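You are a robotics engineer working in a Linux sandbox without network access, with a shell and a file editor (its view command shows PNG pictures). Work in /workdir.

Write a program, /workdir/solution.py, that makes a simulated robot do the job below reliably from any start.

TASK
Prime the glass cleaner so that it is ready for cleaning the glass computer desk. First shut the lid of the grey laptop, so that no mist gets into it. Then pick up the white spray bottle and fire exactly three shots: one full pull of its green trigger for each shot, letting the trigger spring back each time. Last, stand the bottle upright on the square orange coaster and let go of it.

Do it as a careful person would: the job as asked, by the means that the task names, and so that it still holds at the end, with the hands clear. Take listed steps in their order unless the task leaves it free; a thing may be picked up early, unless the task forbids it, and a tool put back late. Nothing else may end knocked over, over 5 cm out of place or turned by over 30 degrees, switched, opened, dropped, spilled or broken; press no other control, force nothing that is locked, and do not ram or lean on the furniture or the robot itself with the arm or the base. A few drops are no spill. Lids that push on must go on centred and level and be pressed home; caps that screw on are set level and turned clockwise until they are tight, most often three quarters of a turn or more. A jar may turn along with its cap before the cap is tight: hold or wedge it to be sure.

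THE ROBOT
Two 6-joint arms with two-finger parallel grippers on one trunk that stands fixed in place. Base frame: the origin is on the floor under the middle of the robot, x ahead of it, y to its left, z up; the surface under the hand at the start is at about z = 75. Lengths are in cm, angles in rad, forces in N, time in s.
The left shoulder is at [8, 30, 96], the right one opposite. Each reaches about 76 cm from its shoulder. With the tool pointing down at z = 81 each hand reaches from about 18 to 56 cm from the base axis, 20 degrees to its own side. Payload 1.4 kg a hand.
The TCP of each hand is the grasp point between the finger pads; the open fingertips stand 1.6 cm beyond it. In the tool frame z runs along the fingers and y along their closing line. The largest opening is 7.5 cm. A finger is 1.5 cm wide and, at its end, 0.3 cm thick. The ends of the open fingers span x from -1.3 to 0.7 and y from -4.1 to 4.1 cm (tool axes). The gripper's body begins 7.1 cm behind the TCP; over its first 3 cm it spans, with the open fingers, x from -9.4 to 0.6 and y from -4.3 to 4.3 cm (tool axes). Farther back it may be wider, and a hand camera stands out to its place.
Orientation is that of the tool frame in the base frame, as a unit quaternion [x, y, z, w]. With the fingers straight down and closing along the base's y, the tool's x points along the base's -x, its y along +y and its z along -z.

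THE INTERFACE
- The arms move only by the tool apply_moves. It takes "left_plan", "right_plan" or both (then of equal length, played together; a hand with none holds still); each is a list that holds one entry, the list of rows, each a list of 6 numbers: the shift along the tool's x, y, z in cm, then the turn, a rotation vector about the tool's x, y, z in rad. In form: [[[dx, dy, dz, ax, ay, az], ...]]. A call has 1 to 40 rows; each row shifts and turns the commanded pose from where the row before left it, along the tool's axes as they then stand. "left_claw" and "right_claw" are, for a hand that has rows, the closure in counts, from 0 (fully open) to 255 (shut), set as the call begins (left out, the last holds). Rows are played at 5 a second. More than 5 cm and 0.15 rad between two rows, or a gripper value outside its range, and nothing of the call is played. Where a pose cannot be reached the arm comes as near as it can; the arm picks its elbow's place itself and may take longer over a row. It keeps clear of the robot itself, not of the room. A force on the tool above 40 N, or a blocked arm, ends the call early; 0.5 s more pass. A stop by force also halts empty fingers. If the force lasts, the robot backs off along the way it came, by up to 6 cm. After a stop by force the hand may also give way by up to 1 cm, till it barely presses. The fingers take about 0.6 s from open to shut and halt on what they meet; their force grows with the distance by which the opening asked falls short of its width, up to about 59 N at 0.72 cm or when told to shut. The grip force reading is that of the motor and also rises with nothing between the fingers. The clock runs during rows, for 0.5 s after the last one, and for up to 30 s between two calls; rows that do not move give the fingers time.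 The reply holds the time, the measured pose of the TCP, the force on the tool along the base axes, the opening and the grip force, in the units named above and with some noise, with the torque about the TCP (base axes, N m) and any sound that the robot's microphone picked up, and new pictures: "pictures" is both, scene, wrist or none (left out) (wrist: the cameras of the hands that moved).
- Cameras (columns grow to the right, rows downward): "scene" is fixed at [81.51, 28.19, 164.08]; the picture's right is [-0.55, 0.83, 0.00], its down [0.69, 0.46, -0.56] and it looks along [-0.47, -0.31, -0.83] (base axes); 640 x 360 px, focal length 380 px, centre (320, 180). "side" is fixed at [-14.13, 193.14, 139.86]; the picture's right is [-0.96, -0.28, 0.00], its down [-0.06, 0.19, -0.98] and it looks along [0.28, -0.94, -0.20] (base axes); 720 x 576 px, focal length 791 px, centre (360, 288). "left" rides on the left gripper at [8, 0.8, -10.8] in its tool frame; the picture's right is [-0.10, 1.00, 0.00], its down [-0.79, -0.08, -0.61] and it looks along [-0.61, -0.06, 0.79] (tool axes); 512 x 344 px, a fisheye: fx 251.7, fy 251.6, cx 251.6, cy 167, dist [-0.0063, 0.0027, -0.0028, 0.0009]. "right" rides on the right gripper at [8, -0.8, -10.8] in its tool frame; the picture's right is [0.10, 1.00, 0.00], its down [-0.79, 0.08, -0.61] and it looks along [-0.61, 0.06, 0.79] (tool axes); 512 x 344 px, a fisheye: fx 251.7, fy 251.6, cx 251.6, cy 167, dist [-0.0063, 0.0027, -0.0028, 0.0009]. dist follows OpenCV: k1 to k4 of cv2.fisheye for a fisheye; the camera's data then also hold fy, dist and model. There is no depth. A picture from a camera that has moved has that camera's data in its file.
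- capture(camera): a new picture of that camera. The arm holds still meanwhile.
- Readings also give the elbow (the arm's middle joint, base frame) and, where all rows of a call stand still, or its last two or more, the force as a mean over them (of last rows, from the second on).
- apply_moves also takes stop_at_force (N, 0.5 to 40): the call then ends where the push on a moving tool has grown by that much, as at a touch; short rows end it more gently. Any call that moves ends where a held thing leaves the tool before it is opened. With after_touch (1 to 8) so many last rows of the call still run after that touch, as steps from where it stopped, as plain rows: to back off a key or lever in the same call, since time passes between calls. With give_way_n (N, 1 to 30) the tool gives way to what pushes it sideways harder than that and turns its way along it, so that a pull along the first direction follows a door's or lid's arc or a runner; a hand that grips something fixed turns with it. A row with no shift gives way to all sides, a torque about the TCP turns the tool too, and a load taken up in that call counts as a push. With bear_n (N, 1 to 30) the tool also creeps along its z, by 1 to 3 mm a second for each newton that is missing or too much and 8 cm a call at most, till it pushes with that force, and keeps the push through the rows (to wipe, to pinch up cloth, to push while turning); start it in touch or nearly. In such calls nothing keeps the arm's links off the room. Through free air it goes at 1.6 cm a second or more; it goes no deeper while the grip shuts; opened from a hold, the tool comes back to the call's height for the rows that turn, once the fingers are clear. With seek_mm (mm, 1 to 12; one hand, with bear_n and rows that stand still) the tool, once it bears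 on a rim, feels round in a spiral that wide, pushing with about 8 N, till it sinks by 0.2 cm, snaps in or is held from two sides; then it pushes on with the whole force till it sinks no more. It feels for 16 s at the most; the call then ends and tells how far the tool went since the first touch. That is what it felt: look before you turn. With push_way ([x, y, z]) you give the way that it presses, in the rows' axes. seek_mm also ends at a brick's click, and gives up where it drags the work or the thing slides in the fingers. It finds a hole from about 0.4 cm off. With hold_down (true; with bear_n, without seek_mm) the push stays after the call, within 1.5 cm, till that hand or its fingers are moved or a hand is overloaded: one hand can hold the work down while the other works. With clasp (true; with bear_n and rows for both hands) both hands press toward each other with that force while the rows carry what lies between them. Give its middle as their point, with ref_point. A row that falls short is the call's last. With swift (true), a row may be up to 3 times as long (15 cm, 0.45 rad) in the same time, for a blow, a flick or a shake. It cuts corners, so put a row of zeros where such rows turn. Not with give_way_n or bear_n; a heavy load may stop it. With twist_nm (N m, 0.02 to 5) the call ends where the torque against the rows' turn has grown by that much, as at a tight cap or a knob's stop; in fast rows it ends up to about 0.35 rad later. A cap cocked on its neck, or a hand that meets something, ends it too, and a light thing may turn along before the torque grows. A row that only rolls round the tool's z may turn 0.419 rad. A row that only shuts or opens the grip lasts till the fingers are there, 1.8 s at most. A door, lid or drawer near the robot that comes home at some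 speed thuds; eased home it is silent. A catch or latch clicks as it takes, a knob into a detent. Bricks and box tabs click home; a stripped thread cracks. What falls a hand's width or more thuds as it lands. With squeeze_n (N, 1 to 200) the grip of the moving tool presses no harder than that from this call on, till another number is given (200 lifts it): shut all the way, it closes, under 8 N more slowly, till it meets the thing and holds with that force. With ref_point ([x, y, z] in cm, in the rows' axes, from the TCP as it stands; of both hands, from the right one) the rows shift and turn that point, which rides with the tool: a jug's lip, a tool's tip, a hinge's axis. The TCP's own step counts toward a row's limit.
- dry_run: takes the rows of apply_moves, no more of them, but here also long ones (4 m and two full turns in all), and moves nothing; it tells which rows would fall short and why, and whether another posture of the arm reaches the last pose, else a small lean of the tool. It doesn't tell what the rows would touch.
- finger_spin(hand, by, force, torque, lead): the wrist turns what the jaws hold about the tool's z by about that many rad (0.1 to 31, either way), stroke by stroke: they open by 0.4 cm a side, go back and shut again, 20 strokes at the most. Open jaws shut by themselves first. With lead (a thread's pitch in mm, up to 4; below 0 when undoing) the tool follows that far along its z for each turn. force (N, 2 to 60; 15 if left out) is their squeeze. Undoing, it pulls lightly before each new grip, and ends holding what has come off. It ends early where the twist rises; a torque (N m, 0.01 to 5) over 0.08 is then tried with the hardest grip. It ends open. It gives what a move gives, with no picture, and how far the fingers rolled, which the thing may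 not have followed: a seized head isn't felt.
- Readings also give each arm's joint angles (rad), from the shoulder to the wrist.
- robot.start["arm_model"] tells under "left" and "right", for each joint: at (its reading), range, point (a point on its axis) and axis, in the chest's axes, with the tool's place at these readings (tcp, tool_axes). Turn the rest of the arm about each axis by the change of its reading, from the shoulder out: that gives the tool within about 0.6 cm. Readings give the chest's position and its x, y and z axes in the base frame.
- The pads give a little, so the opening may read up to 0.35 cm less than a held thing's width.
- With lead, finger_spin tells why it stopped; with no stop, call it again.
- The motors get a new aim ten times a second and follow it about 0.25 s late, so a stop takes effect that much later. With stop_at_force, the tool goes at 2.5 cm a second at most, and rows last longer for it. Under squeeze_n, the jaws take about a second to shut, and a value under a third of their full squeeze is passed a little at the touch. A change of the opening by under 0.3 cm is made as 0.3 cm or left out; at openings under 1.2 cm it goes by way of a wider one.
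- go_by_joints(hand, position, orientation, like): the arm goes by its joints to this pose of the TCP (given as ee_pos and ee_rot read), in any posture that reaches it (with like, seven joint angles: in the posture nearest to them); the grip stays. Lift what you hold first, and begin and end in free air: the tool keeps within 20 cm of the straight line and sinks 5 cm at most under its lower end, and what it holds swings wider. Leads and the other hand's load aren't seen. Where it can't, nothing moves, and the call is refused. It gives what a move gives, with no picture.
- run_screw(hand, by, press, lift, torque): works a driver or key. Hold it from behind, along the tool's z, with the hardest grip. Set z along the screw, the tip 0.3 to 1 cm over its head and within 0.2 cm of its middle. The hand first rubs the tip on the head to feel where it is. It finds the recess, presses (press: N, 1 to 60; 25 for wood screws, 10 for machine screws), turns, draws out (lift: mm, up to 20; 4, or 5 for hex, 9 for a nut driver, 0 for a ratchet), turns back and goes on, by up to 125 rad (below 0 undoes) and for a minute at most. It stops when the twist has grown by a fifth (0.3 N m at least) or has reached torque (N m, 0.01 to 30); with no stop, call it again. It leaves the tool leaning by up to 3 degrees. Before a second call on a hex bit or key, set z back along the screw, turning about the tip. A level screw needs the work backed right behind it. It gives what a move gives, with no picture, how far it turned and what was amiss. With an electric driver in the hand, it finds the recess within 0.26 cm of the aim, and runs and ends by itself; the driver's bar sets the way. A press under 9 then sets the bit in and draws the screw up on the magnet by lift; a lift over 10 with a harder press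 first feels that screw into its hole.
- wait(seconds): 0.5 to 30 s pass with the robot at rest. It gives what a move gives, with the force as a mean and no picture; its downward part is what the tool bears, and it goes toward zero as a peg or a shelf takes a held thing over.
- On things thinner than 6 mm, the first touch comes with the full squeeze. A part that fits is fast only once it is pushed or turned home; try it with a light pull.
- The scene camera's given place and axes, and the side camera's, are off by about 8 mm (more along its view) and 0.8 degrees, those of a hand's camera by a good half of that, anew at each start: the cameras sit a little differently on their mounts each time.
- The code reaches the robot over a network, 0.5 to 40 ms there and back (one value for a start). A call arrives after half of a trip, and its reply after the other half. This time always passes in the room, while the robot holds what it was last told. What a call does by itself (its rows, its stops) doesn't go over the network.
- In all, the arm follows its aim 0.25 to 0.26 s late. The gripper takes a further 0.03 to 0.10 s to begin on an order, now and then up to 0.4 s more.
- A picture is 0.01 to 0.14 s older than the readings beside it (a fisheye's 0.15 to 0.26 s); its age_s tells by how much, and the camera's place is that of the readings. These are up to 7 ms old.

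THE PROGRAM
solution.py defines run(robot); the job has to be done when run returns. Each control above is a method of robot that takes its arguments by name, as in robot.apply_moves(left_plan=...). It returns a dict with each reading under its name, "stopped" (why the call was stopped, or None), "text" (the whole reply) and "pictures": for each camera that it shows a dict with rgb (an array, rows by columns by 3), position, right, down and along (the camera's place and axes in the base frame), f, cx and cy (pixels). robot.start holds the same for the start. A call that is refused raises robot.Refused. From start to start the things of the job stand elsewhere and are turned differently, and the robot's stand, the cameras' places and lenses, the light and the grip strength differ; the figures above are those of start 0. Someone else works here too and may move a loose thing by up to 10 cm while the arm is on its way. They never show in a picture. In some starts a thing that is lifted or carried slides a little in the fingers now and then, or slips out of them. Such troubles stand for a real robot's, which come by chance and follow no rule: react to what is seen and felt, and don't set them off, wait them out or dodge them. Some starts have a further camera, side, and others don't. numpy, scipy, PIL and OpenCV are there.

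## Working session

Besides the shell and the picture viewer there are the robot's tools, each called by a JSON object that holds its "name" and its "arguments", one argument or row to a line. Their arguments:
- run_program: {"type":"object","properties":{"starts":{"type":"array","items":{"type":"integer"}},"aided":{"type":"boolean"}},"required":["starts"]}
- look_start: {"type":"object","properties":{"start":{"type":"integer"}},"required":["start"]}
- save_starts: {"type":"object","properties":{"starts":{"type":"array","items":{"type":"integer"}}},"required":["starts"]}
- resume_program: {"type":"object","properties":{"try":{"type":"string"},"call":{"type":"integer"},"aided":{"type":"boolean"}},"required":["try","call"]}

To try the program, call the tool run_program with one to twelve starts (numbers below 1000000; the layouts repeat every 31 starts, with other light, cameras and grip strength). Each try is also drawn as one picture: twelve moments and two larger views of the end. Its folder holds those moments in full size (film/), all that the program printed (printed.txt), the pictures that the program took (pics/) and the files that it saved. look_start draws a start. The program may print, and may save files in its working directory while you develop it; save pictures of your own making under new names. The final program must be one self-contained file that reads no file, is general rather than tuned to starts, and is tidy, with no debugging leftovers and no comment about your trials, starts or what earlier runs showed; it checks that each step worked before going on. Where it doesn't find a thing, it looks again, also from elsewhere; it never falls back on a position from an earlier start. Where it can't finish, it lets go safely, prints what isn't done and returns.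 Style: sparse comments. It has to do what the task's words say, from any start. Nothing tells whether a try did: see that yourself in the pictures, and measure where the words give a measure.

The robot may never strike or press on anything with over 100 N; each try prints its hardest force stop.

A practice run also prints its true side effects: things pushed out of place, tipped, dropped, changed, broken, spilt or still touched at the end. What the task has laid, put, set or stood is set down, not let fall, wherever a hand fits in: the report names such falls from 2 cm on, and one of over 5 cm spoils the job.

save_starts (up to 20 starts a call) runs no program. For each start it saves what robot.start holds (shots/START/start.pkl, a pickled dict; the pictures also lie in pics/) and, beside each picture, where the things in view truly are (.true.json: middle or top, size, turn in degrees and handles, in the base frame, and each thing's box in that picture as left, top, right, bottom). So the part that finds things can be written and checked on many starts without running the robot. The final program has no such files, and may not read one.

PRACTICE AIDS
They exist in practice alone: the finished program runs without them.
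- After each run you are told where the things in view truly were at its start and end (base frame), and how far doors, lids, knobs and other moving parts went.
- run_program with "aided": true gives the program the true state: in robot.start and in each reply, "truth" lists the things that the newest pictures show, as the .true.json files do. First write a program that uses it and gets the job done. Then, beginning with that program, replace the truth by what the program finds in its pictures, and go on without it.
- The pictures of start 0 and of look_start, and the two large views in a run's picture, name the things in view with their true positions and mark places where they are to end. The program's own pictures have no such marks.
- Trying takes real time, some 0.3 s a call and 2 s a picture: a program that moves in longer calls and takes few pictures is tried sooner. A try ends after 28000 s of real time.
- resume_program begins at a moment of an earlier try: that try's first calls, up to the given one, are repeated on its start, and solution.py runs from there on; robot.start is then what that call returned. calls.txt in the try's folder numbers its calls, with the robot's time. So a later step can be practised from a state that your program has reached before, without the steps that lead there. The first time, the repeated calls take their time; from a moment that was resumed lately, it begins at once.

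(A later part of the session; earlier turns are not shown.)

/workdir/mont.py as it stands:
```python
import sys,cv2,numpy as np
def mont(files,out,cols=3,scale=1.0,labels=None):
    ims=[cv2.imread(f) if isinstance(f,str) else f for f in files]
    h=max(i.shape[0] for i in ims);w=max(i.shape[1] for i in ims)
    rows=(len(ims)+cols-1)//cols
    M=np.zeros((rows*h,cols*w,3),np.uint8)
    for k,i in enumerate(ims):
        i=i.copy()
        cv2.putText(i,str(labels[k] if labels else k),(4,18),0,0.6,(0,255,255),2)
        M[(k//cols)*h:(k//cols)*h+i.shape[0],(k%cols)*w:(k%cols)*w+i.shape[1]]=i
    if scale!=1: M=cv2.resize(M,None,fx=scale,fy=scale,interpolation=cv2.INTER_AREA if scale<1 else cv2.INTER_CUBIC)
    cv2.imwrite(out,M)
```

View /workdir/v/scene0.png

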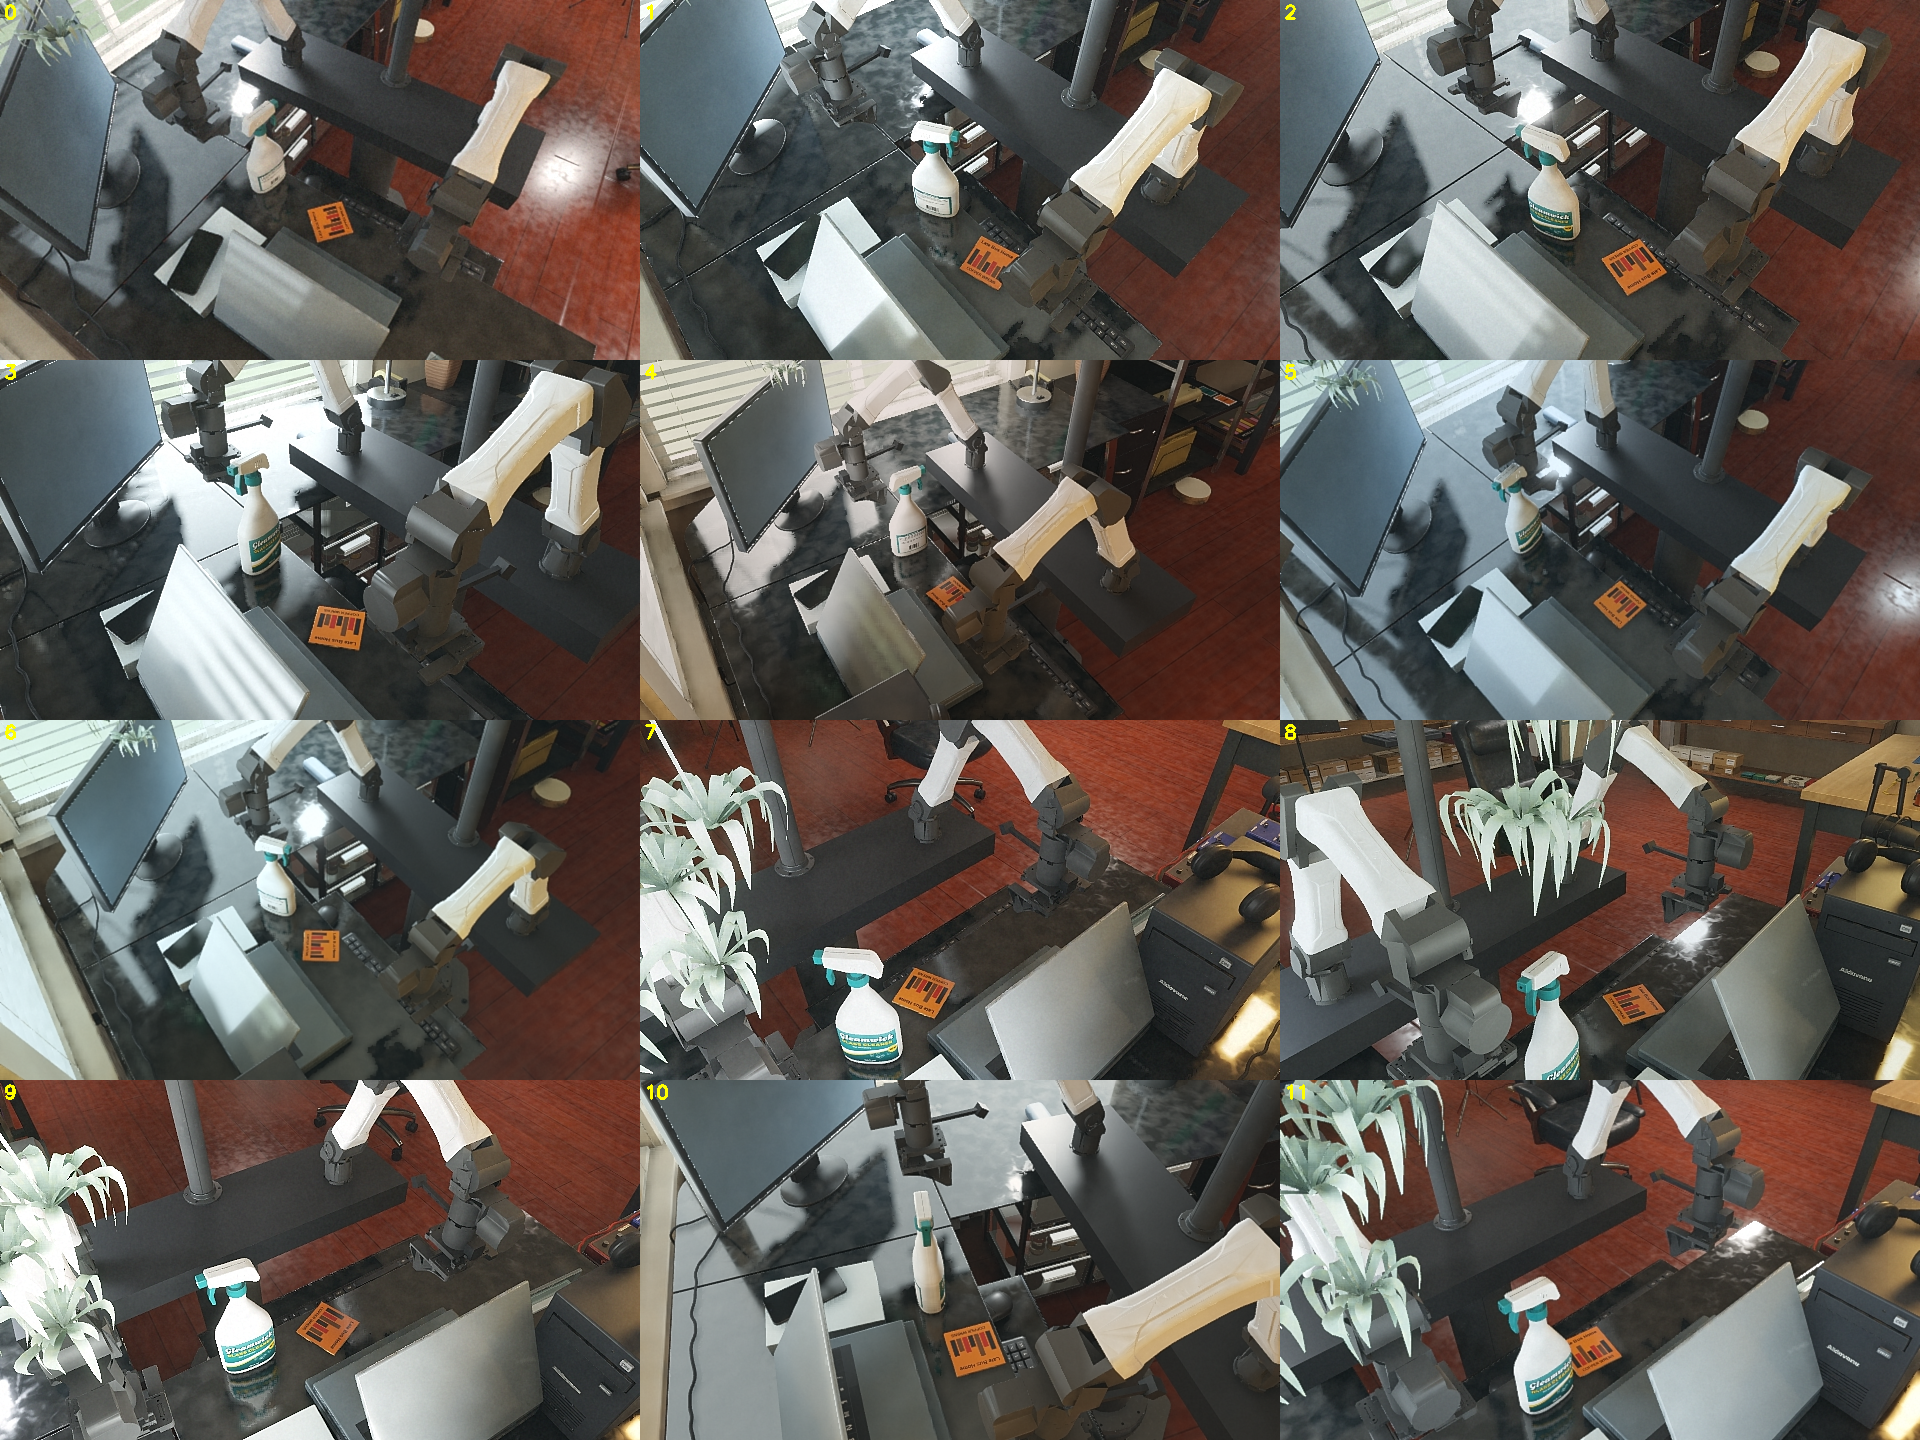

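View /workdir/v/scene1.png

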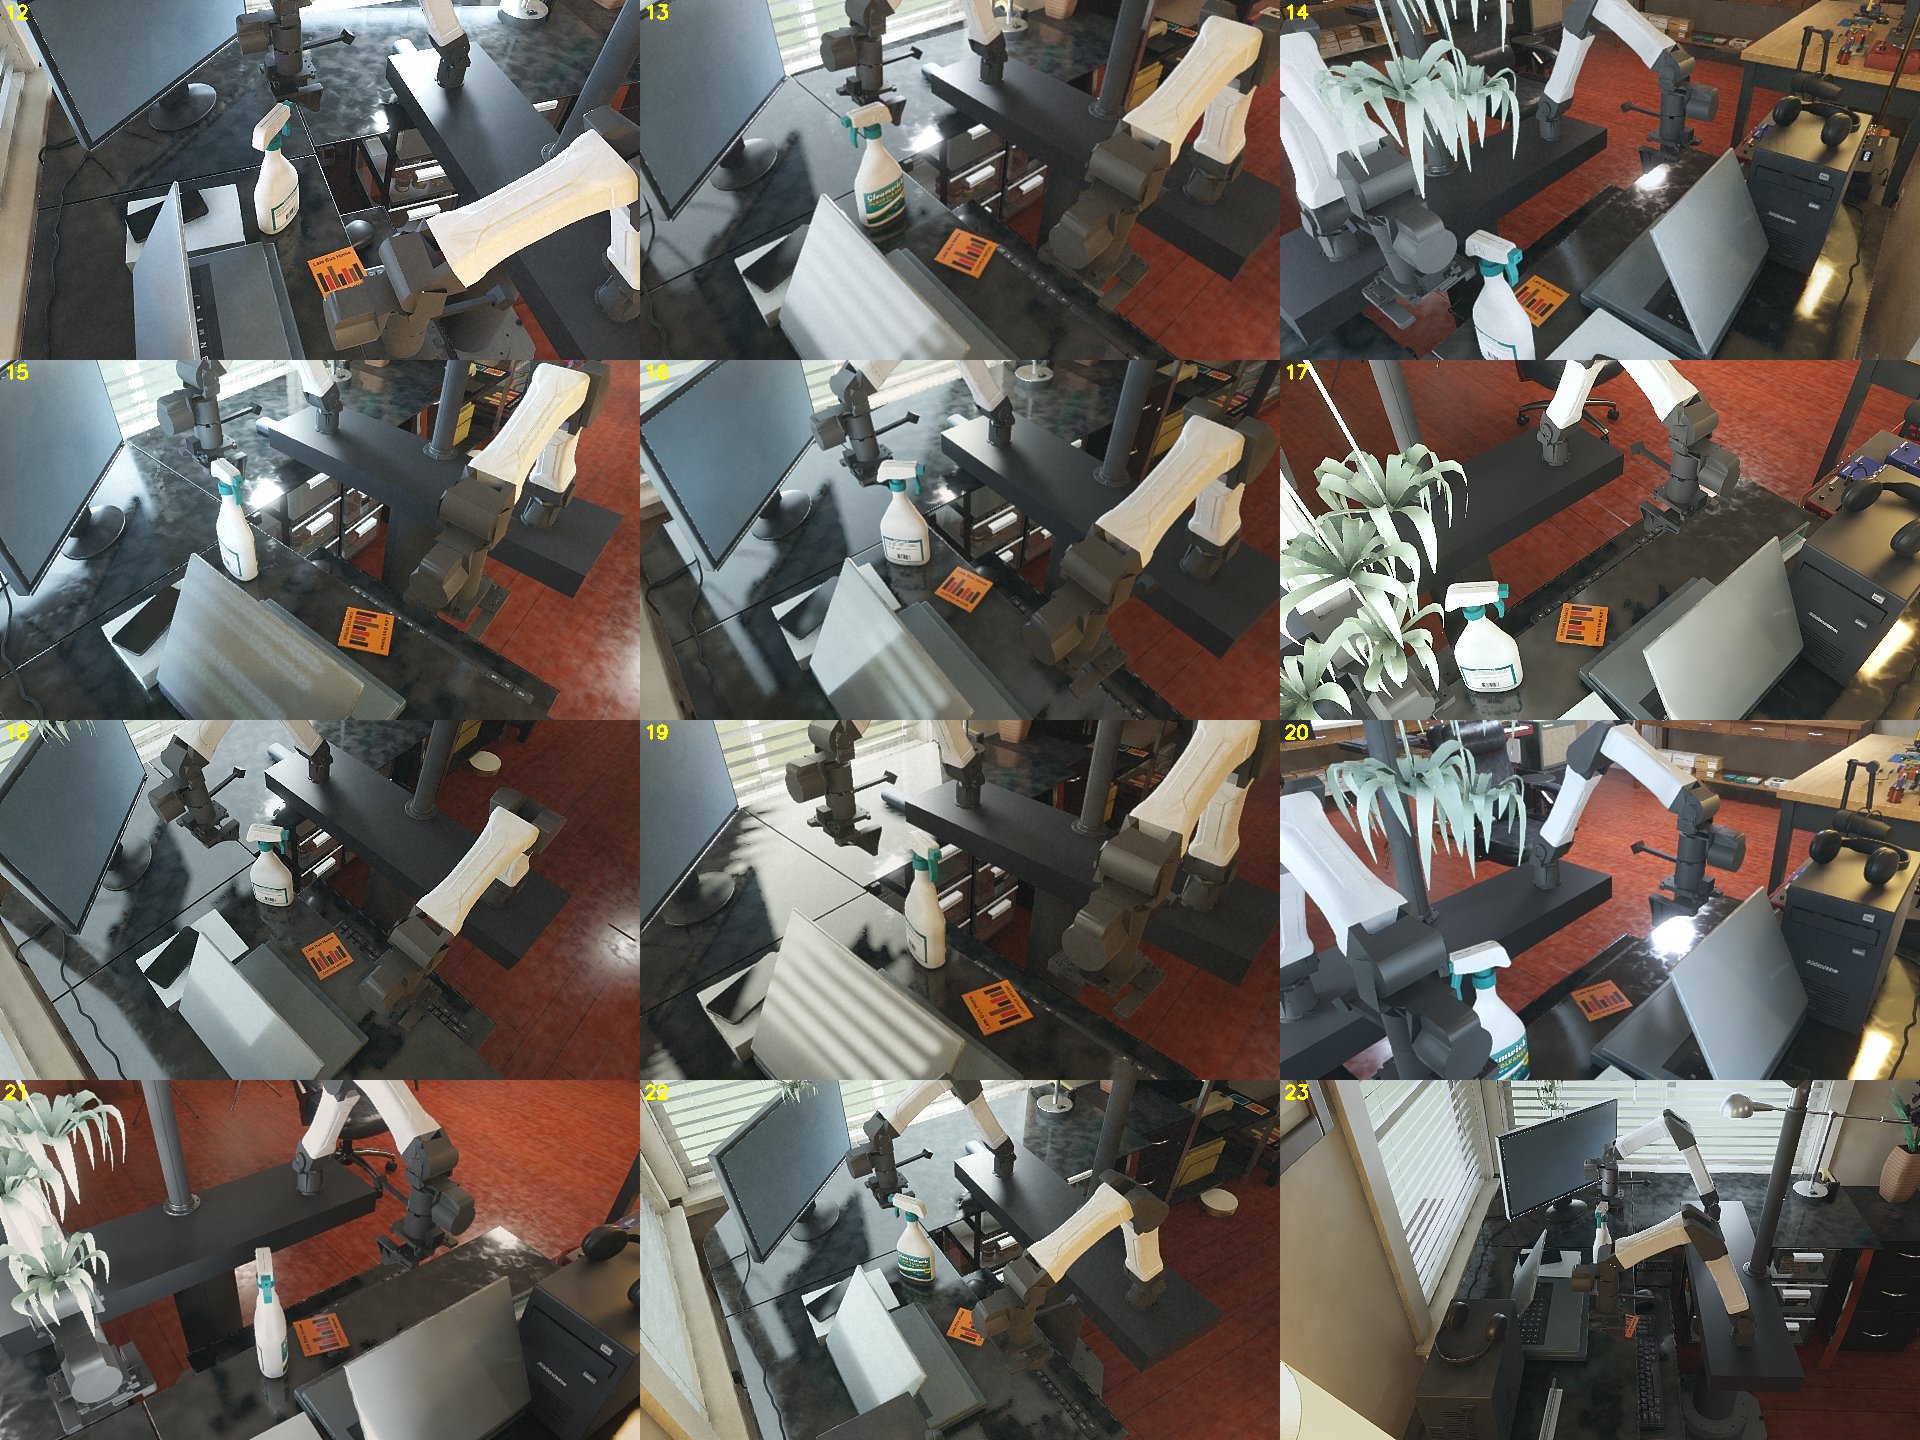

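```bash
cd /workdir; python3 -c "
from mont import *
r=list(range(24,31))
mont([f'shots/{s}/pics/000_scene.png' for s in r],f'v/scene2.png',3,0.8,r)
r=[0,1,2,7,14,23]
mont([f'shots/{s}/pics/000_side.png' for s in r],f'v/side0.png',3,0.9,r)
"; python3 - <<'E'
import pickle
for s in range(31):
    st=pickle.load(open(f'/workdir/shots/{s}/start.pkl','rb'))
    p=st['pictures']['side']; r=st['pictures']['right']
    print(s,p['position'],p['f'],p['rgb'].shape,st['pictures']['scene']['rgb'].shape,r['f'],r['cx'],r['cy'],r['rgb'].shape,st['chest position'])
E
```

```text
0 [-14.13 193.14 139.86] 791.3 (576, 720, 3) (360, 640, 3) 251.7 251.6 167.0 (344, 512, 3) [0.01, -0.0, 95.99]
1 [  9.54 -69.67 123.23] 691.4 (576, 720, 3) (360, 640, 3) 251.7 251.6 167.0 (344, 512, 3) [0.01, -0.01, 96.0]
2 [ 77.77 147.76 127.02] 791.3 (576, 720, 3) (360, 640, 3) 251.7 251.6 167.0 (344, 512, 3) [-0.01, 0.0, 96.03]
3 [-12.31  52.42 123.11] 789.5 (576, 720, 3) (360, 640, 3) 251.7 251.6 167.0 (344, 512, 3) [0.01, -0.01, 96.01]
4 [ 36.42 253.41 176.68] 791.3 (576, 720, 3) (360, 640, 3) 251.7 251.6 167.0 (344, 512, 3) [-0.02, -0.02, 96.0]
5 [ 90.13 -54.5  131.7 ] 743.9 (576, 720, 3) (360, 640, 3) 251.7 251.6 167.0 (344, 512, 3) [0.01, 0.01, 96.0]
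6 [1.2000e-01 1.4139e+02 1.3387e+02] 791.3 (576, 720, 3) (360, 640, 3) 251.7 251.6 167.0 (344, 512, 3) [-0.01, -0.0, 96.01]
7 [ 39.17  41.75 207.04] 791.3 (576, 720, 3) (360, 640, 3) 251.7 251.6 167.0 (344, 512, 3) [-0.01, 0.0, 96.0]
8 [ 73.18  69.08 125.74] 660.1 (576, 720, 3) (360, 640, 3) 251.7 251.6 167.0 (344, 512, 3) [0.01, -0.01, 95.99]
9 [ 12.26 -72.8  123.73] 697.2 (576, 720, 3) (360, 640, 3) 251.7 251.6 167.0 (344, 512, 3) [0.01, 0.02, 96.0]
10 [ 30.07  76.03 116.89] 657.1 (576, 720, 3) (360, 640, 3) 251.7 251.6 167.0 (344, 512, 3) [0.0, 0.01, 96.0]
11 [ 75.44  66.03 126.47] 736.3 (576, 720, 3) (360, 640, 3) 251.7 251.6 167.0 (344, 512, 3) [0.0, -0.01, 96.01]
12 [-29.5  132.65 124.9 ] 791.3 (576, 720, 3) (360, 640, 3) 251.7 251.6 167.0 (344, 512, 3) [0.01, -0.01, 96.0]
13 [ 68.22 111.6  117.96] 791.3 (576, 720, 3) (360, 640, 3) 251.7 251.6 167.0 (344, 512, 3) [-0.0, 0.03, 96.0]
14 [ 63.38  67.31 129.43] 754.2 (576, 720, 3) (360, 640, 3) 251.7 251.6 167.0 (344, 512, 3) [-0.01, 0.01, 96.02]
15 [-15.87 136.32 134.74] 791.3 (576, 720, 3) (360, 640, 3) 251.7 251.6 167.0 (344, 512, 3) [0.01, 0.01, 95.99]
16 [  8.73 147.68 131.57] 791.3 (576, 720, 3) (360, 640, 3) 251.7 251.6 167.0 (344, 512, 3) [-0.01, 0.01, 95.99]
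17 [ 82.55  62.14 131.  ] 749.0 (576, 720, 3) (360, 640, 3) 251.7 251.6 167.0 (344, 512, 3) [0.02, -0.0, 96.01]
18 [ 33.64  76.64 121.92] 637.4 (576, 720, 3) (360, 640, 3) 251.7 251.6 167.0 (344, 512, 3) [0.01, 0.0, 95.99]
19 [ 78.66 -65.76 129.56] 791.3 (576, 720, 3) (360, 640, 3) 251.7 251.6 167.0 (344, 512, 3) [-0.0, 0.0, 96.0]
20 [ 14.44 -72.64 121.84] 697.2 (576, 720, 3) (360, 640, 3) 251.7 251.6 167.0 (344, 512, 3) [0.0, 0.02, 96.01]
21 [ 32.39 112.3  123.37] 791.3 (576, 720, 3) (360, 640, 3) 251.7 251.6 167.0 (344, 512, 3) [-0.01, -0.01, 96.01]
22 [  9.58 -68.   123.24] 791.3 (576, 720, 3) (360, 640, 3) 251.7 251.6 167.0 (344, 512, 3) [0.0, -0.01, 96.0]
23 [  6.84 146.42 137.3 ] 791.3 (576, 720, 3) (360, 640, 3) 251.7 251.6 167.0 (344, 512, 3) [-0.01, -0.02, 96.02]
24 [ 39.36 112.98 122.44] 791.3 (576, 720, 3) (360, 640, 3) 251.7 251.6 167.0 (344, 512, 3) [0.0, -0.01, 96.0]
25 [ 24.87 108.55 133.81] 791.3 (576, 720, 3) (360, 640, 3) 251.7 251.6 167.0 (344, 512, 3) [-0.0, -0.02, 96.0]
26 [-15.08  91.96 135.04] 791.3 (576, 720, 3) (360, 640, 3) 251.7 251.6 167.0 (344, 512, 3) [0.01, -0.01, 96.02]
27 [ -5.91 143.89 132.46] 791.3 (576, 720, 3) (360, 640, 3) 251.7 251.6 167.0 (344, 512, 3) [-0.0, 0.01, 95.99]
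28 [ 45.91 111.16 120.05] 791.3 (576, 720, 3) (360, 640, 3) 251.7 251.6 167.0 (344, 512, 3) [-0.0, 0.0, 96.01]
29 [ -0.81 142.98 133.83] 791.3 (576, 720, 3) (360, 640, 3) 251.7 251.6 167.0 (344, 512, 3) [0.01, -0.01, 96.0]
30 [ 22.36  -8.54 174.44] 528.4 (576, 720, 3) (360, 640, 3) 251.7 251.6 167.0 (344, 512, 3) [-0.0, -0.0, 96.01]
```

View /workdir/v/side0.png

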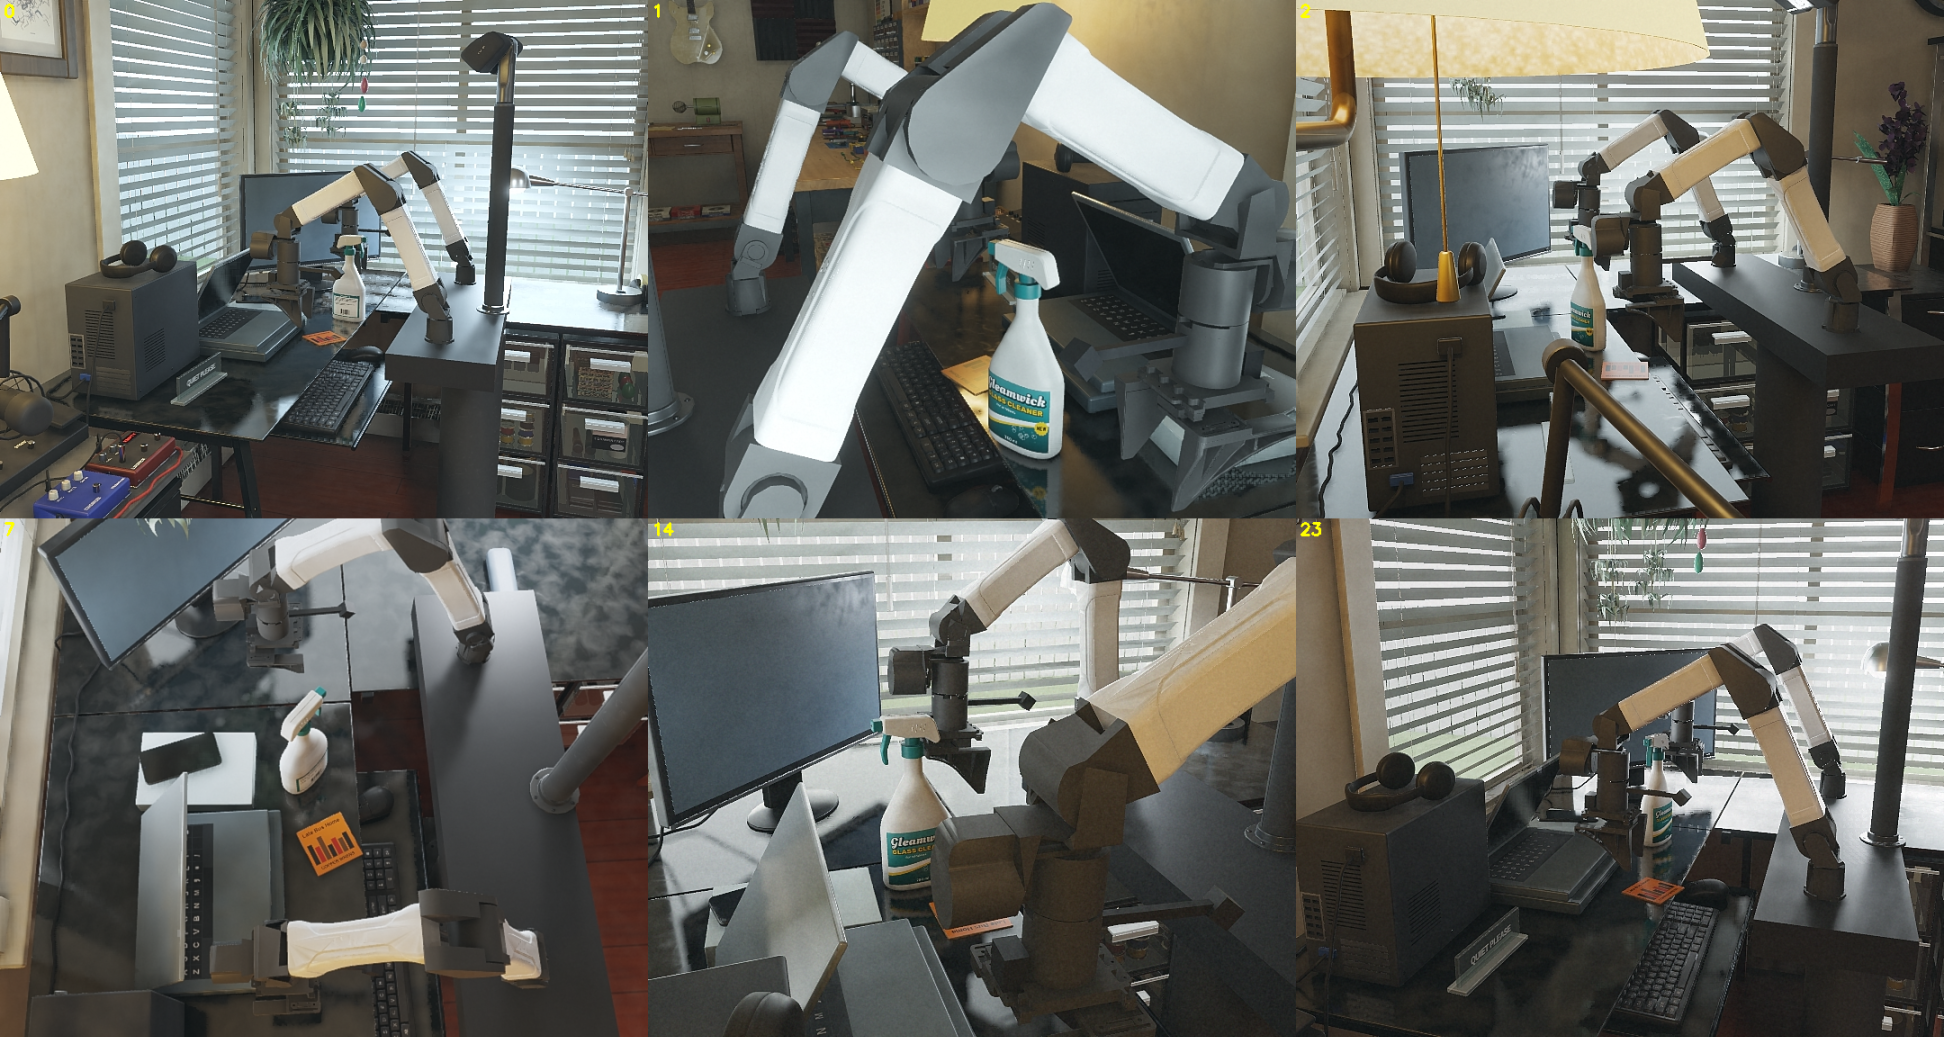

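```bash
cd /workdir; python3 - <<'E'
import pickle,json,cv2,numpy as np
from mont import *
ims=[];lab=[]
for s in range(31):
    for t in json.load(open(f'shots/{s}/pics/000_side.true.json'))['things']:
        if t['name']=='spray bottle' and 'box' in t:
            b=t['box']; h=b[3]-b[1]
            if h>150:
                im=cv2.imread(f'shots/{s}/pics/000_side.png')
                cx=(b[0]+b[2])//2
                c=cv2.getRectSubPix(im,(int(h*0.7),int(h*1.1)),(cx,(b[1]+b[3])/2))
                ims.append(cv2.resize(c,(350,550),interpolation=cv2.INTER_CUBIC));lab.append(s)
print(lab)
mont(ims[:15],'v/bots.png',5,1.0,lab)
E
```

```text
[1, 3, 8, 9, 11, 13, 14, 17, 18, 19, 20, 21, 22, 24, 25, 26, 28]
```

View /workdir/v/bots.png

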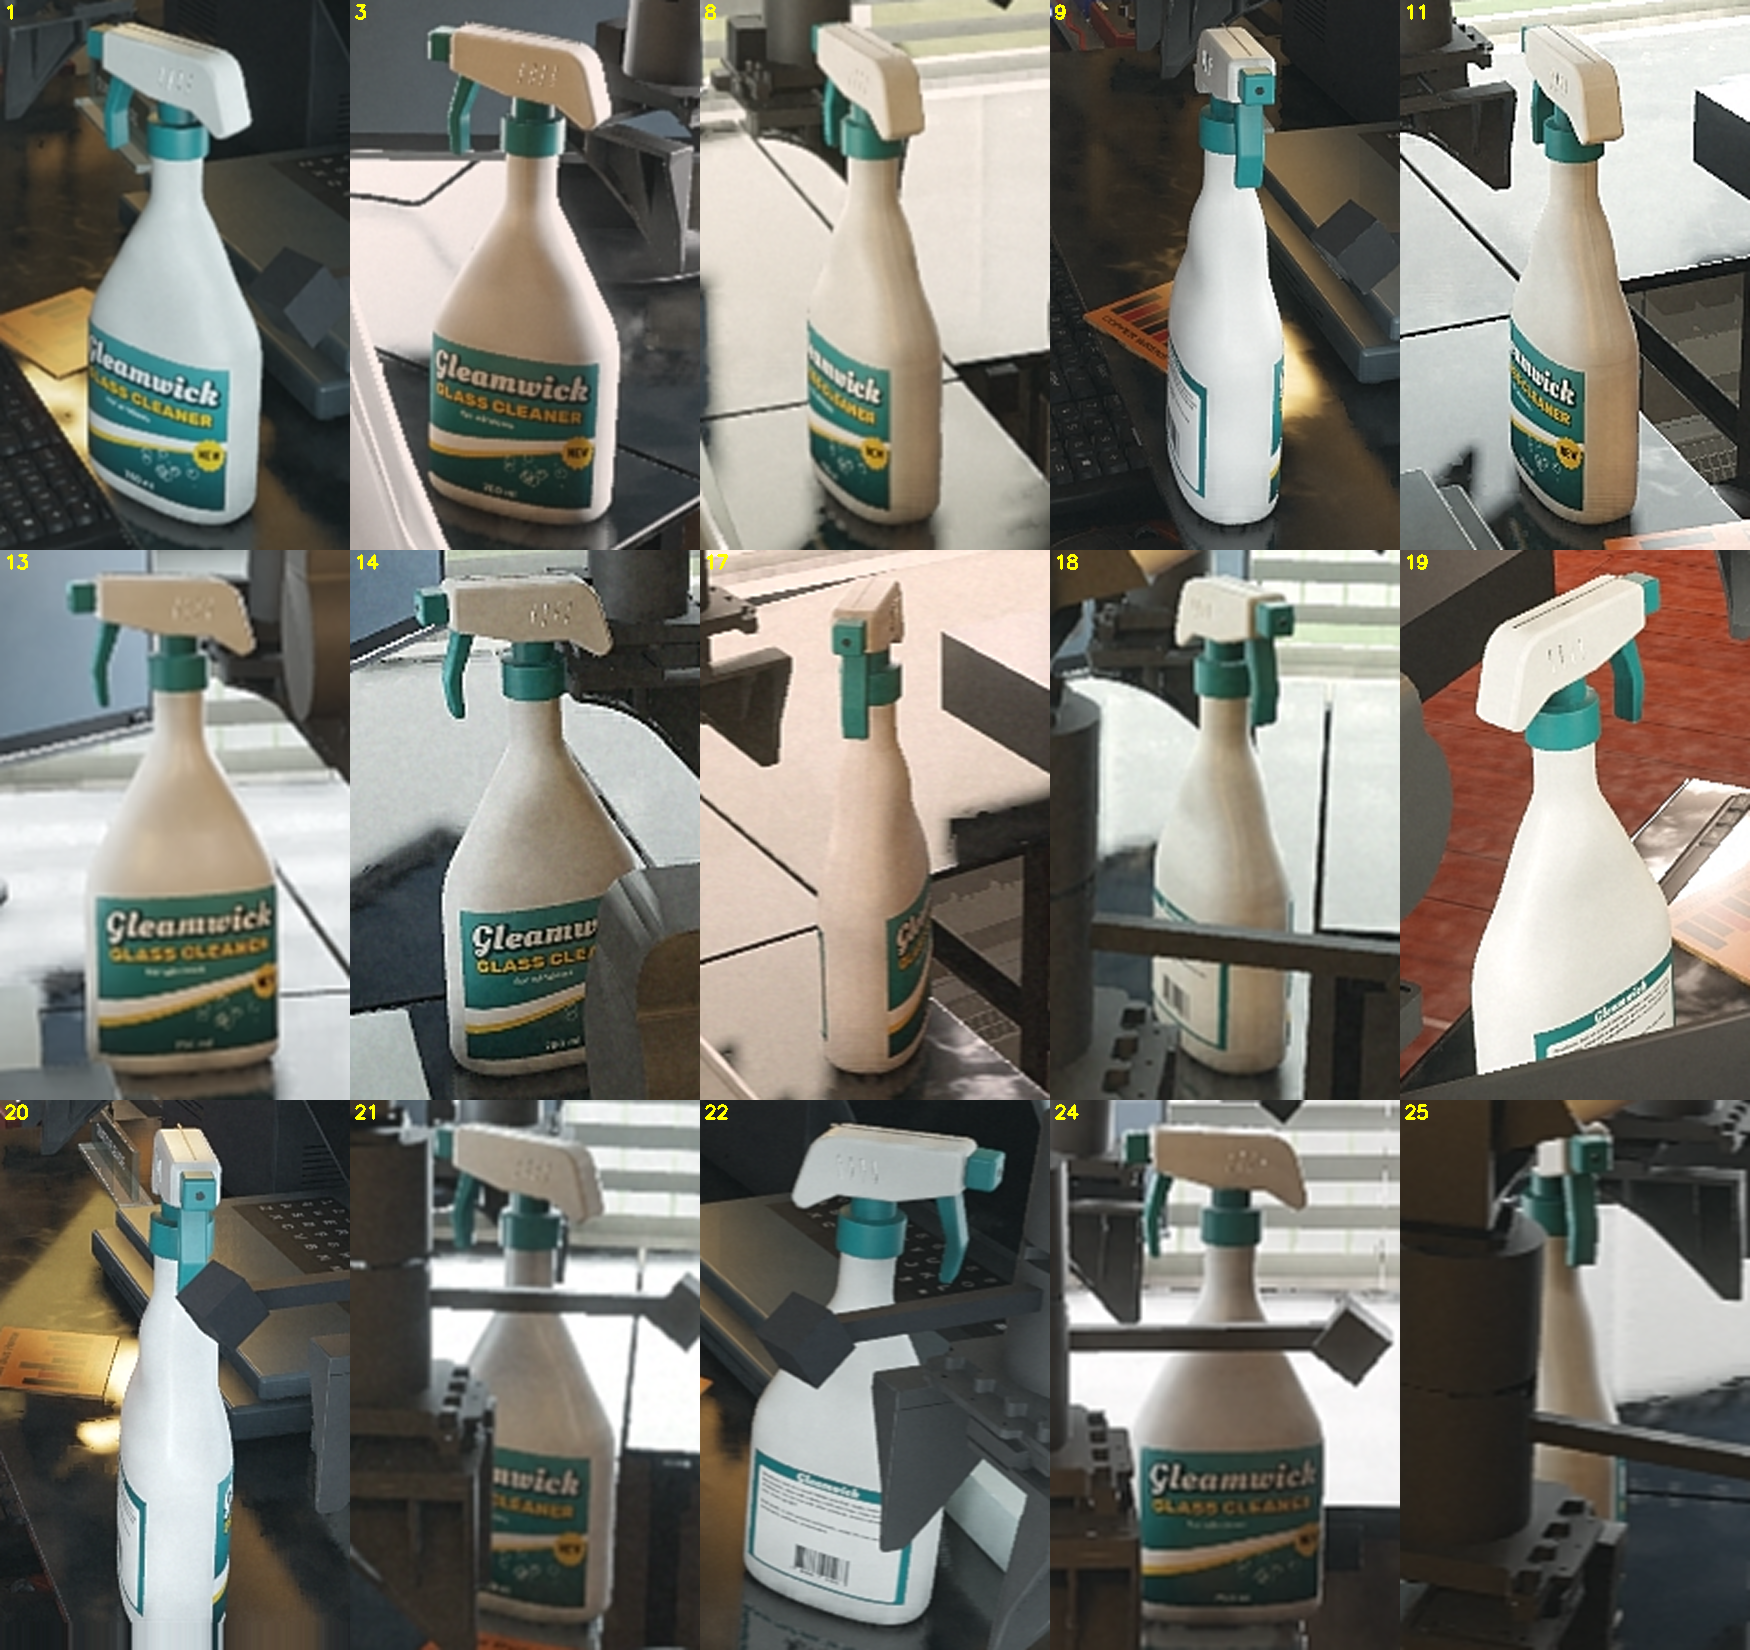

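```bash
cd /workdir; cat > kin.py <<'E'
import numpy as np
from scipy.spatial.transform import Rotation as Rot

def rot(v):
    v=np.asarray(v,float); t=np.sqrt(v@v)
    if t<1e-12: return np.eye(3)
    x,y,z=v/t
    K=np.array([[0,-z,y],[z,0,-x],[-y,x,0]])
    return np.eye(3)+np.sin(t)*K+(1-np.cos(t))*K@K
def rotvec(R): return Rot.from_matrix(R).as_rotvec()
class Arm:
    def __init__(s,start,hand):
        m=start['arm_model'][hand]; idx=[0,1,3,4,5,6]
        c=np.array(start['chest position'])
        s.at=np.array(m['at'])[idx]; s.rng=np.array(m['range'])[idx]
        s.pt=np.array(m['point'])[idx]+c; s.ax=np.array(m['axis'])[idx]
        s.ax/=np.linalg.norm(s.ax,axis=1)[:,None]
        s.tcp=np.array(m['tcp'])+c; s.R=np.array(m['tool_axes']).T
    def fk(s,q):
        R=np.eye(3);t=np.zeros(3);P=[];A=[]
        for i in range(6):
            P.append(R@s.pt[i]+t);A.append(R@s.ax[i])
            r=rot(s.ax[i]*(q[i]-s.at[i]))
            t=R@(s.pt[i]-r@s.pt[i])+t;R=R@r
        return R@s.tcp+t,R@s.R,np.array(P),np.array(A)
    def ik(s,p,R,q0=None,margin=0.0,it=60):
        q=(s.at if q0 is None else q0).copy()
        for k in range(it):
            pp,RR,P,A=s.fk(q)
            e=np.r_[p-pp,20*rotvec(R@RR.T)]
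            if np.abs(e).max()<0.02: break
            J=np.vstack([np.cross(A,pp-P).T,20*A.T])
            d=np.linalg.solve(J.T@J+0.5*np.eye(6),J.T@e)
            d*=min(1,0.4/np.abs(d).max())
            q=np.clip(q+d,s.rng[:,0]+margin,s.rng[:,1]-margin)
        return q,np.linalg.norm(e)
    def slack(s,q): return np.minimum(q-s.rng[:,0],s.rng[:,1]-q).min()
def frame(heading,pitch):
    "tool z along heading, pitched down; closing line level; camera below"
    d=np.array([np.cos(heading),np.sin(heading),0]);Z=np.array([0,0,1.])
    z=np.cos(pitch)*d-np.sin(pitch)*Z; x=-np.sin(pitch)*d-np.cos(pitch)*Z
    return np.c_[x,np.cross(z,x),z]
E
python3 - <<'E'
import pickle,numpy as np
from kin import *
st=pickle.load(open('shots/0/start.pkl','rb'))
A=Arm(st,'right');L=Arm(st,'left')
D=np.radians
for pos in [(34,-8),(42,-26),(42,-12),(52,-10),(40,0),(46,17)]:
  print('pos',pos,'radial R',round(np.degrees(np.arctan2(pos[1]+30,pos[0]-6))),'L',round(np.degrees(np.arctan2(pos[1]-30,pos[0]-6))))
  for nm,arm in (('R',A),('L',L)):
    for pitch in (0,20,40,55,70,90):
        row=''
        for h in range(-180,180,10):
            q,e=arm.ik(np.array([*pos,101.]),frame(D(h),D(pitch)),it=30)
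            row+='.' if e>0.1 else str(min(9,int(arm.slack(q)*10)))
        print('  ',nm,'%2d'%pitch,row[:9],row[9:18],'|',row[18:27],row[27:])
E
```

```text
pos (34, -8) radial R 38 L -54
   R  0 ......... .......02 | 332212233 1........
   R 20 ......... ......234 | 665555565 430......
   R 40 ......... .....0357 | 999999998 642......
   R 55 ......... .....1235 | 667777765 4310.....
   R 70 ......... ....00122 | 334444433 2210.....
   R 90 ......... .000000.. | ......... .0000000.
   L  0 ......024 555555554 | 20....... .........
   L 20 ......345 799999976 | 430...... .........
   L 40 ......257 999999998 | 63....... .........
   L 55 ......023 566776654 | 20....... .........
   L 70 ......... 00111110. | ......... .........
   L 90 ......... ......... | ......... .........
pos (42, -26) radial R 6 L -57
   R  0 ......... ....02332 | 2222331.. .........
   R 20 ......... ...334665 | 555665330 .........
   R 40 ......... ..1357999 | 999998641 .........
   R 55 ......... ..1245677 | 777765431 0........
   R 70 ......... .00122334 | 444333211 0........
   R 90 .......00 000...... | ........0 00000....
   L  0 .......35 798889964 | 2........ .........
   L 20 ......... 79999985. | ......... .........
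   L 40 ......... ......... | ......... .........
   L 55 ......... ......... | ......... .........
   L 70 ......... ......... | ......... .........
   L 90 ......... ......... | ......... .........
pos (42, -12) radial R 27 L -49
   R  0 ......... ......135 | 433334431 0........
   R 20 ......... .....3356 | 766667754 30.......
   R 40 ......... ....03579 | 999999986 41.......
   R 55 ......... ....02356 | 677777654 21.......
   R 70 ......... ....00122 | 333333321 10.......
   R 90 ......... ......... | ......... ......0..
   L  0 ......013 566666666 | 320...... .........
   L 20 .......35 689999997 | 54....... .........
   L 40 ........4 689999987 | 4........ .........
   L 55 ......... ..23432.. | ......... .........
   L 70 ......... ......... | ......... .........
   L 90 ......... ......... | ......... .........
pos (52, -10) radial R 23 L -41
   R  0 ......... .....0246 | 655556642 0........
   R 20 ......... .....3468 | 999999754 3........
   R 40 ......... .....2579 | 999999874 1........
   R 55 ......... ......134 | 566665420 .........
   R 70 ......... ......... | ......... .........
   R 90 ......... ......... | ......... .........
   L  0 .......02 468777778 | 5320..... .........
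   L 20 ......... 579999998 | 75....... .........
   L 40 ......... ..3677762 | ......... .........
   L 55 ......... ......... | ......... .........
   L 70 ......... ......... | ......... .........
   L 90 ......... ......... | ......... .........
pos (40, 0) radial R 41 L -41
   R  0 ......... .......02 | 455555555 31.......
   R 20 ......... ......134 | 688888886 533......
   R 40 ......... ......146 | 899999999 752......
   R 55 ......... ......023 | 566777665 420......
   R 70 ......... ........0 | 112222211 0........
   R 90 ......... ......... | ......... .........
   L  0 ........1 355555555 | 420...... .........
   L 20 .......33 568888888 | 6431..... .........
   L 40 .......25 799999999 | 8641..... .........
   L 55 .......02 456677766 | 5320..... .........
   L 70 ......... 011222221 | 10....... .........
   L 90 ......... ......... | ......... .........
pos (46, 17) radial R 50 L -18
   R  0 ......... .......02 | 468777778 6420.....
   R 20 ......... ......... | 579999999 75.......
   R 40 ......... ......... | ...56664. .........
   R 55 ......... ......... | ......... .........
   R 70 ......... ......... | ......... .........
   R 90 ......... ......... | ......... .........
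   L  0 ......... .02454444 | 45531.... .........
   L 20 ......... 134677777 | 786533... .........
   L 40 ......... 146899999 | 999752... .........
   L 55 ......... 124567777 | 765431... .........
   L 70 ......... 001223333 | 322110... .........
   L 90 ......... ......... | ......... .........
```

```bash
cd /workdir; cat > mot.py <<'E'
D=np.radians
def pose(r,h): return np.array(r[h+'_ee_pos']),Rot.from_quat(r[h+'_ee_rot']).as_matrix()
def rows_between(a,b,step=4.0,ang=0.12):
    (p0,R0),(p1,R1)=a,b
    w=rotvec(R0.T@R1)
    n=max(1,int(np.ceil(max(np.linalg.norm(p1-p0)/step,np.linalg.norm(w)/ang))))
    out=[]
    for i in range(n):
        Ri=R0@rot(w*i/n)
        out.append([*(Ri.T@(p1-p0)/n),*(w/n)])
    return [[float(x) for x in r] for r in out]
class Bot:
    def __init__(s,robot):
        s.robot=robot;s.r=robot.start
        s.cmd={h:pose(s.r,h) for h in('left','right')}
    def go(s,h,targets,claw=None,step=4.0,ang=0.12,pad=0,**kw):
        rows=[];a=s.cmd[h]
        for b in targets:
            b=(np.array(b[0],float),b[1])
            rows+=rows_between(a,b,step,ang);a=b
        rows+=[[0]*6]*pad
        for i in range(0,len(rows),40):
            k={h+'_plan':[rows[i:i+40]],**kw}
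            if claw is not None:k[h+'_claw']=claw
            s.r=s.robot.apply_moves(**k)
            if s.r['stopped']: break
        s.cmd[h]=a
        p,R=pose(s.r,h)
        print(h,'t',s.r['clock'],'cmd',a[0].round(2),'err',(p-a[0]).round(2),np.degrees(rotvec(R@a[1].T)).round(1),'F',s.r[h+'_ft_force'],'gap',s.r[h+'_finger_gap'],s.r[h+'_grip_force'],s.r['stopped'])
        if s.r['stopped']: s.cmd[h]=(p,R)
        return s.r
def truth(r,name):
    for t in r['truth']:
        if t['name']==name: return t
E
cat > e1.py <<'E'
def run(robot):
    b=Bot(robot)
    print(type(robot.start['truth']))
    lid=truth(robot.start,'laptop lid'); piv=np.array(lid['pivot'])
    y=piv[1]+8
    b.go('left',[([40,30,104],frame(0,D(55)))],claw=255)
    def at(th,r=20.5,off=0.0):
        return piv*[1,0,1]+[0,y,0]+r*np.array([-np.cos(th),0,np.sin(th)])+off*np.array([np.sin(th),0,np.cos(th)])
    b.go('left',[([piv[0]-30,y,108],frame(0,D(35)))],pictures='both')
    b.go('left',[([piv[0]-10,y,104],frame(0,D(30)))],pictures='both')
    for th in (55,45,35,25,15,8,4,0,-3):
        r=b.go('left',[(at(D(th),20,2.0),frame(0,D(30+(60-th)*0.5)))],step=1.5,pictures='scene')
        print(th,truth(r,'laptop lid')['now'],[l for l in r['text'].split('\n') if 'sound' in l.lower()])
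    print(r['text'])
    b.go('left',[([45,y,95],frame(0,D(55)))],pictures='both',claw=0)
    # look at the other hand
    b.go('right',[([40,-30,112],frame(0,D(40))),([42,-5,115],frame(D(45),0))])
    b.go('left',[([35,12,115],frame(D(-45),D(30)))])
    b.go('left',[([33,-2,116],frame(D(-45),D(38)))])
    for c in('left','right','scene','side'): robot.capture(camera=c)
    b.go('right',[b.cmd['right']],claw=255,pad=4)
    r=robot.capture(camera='left');print(r.keys(),r['text'])
    robot.capture(camera='right')
E
cat kin.py mot.py e1.py > solution.py
```

```text
(no output)
```

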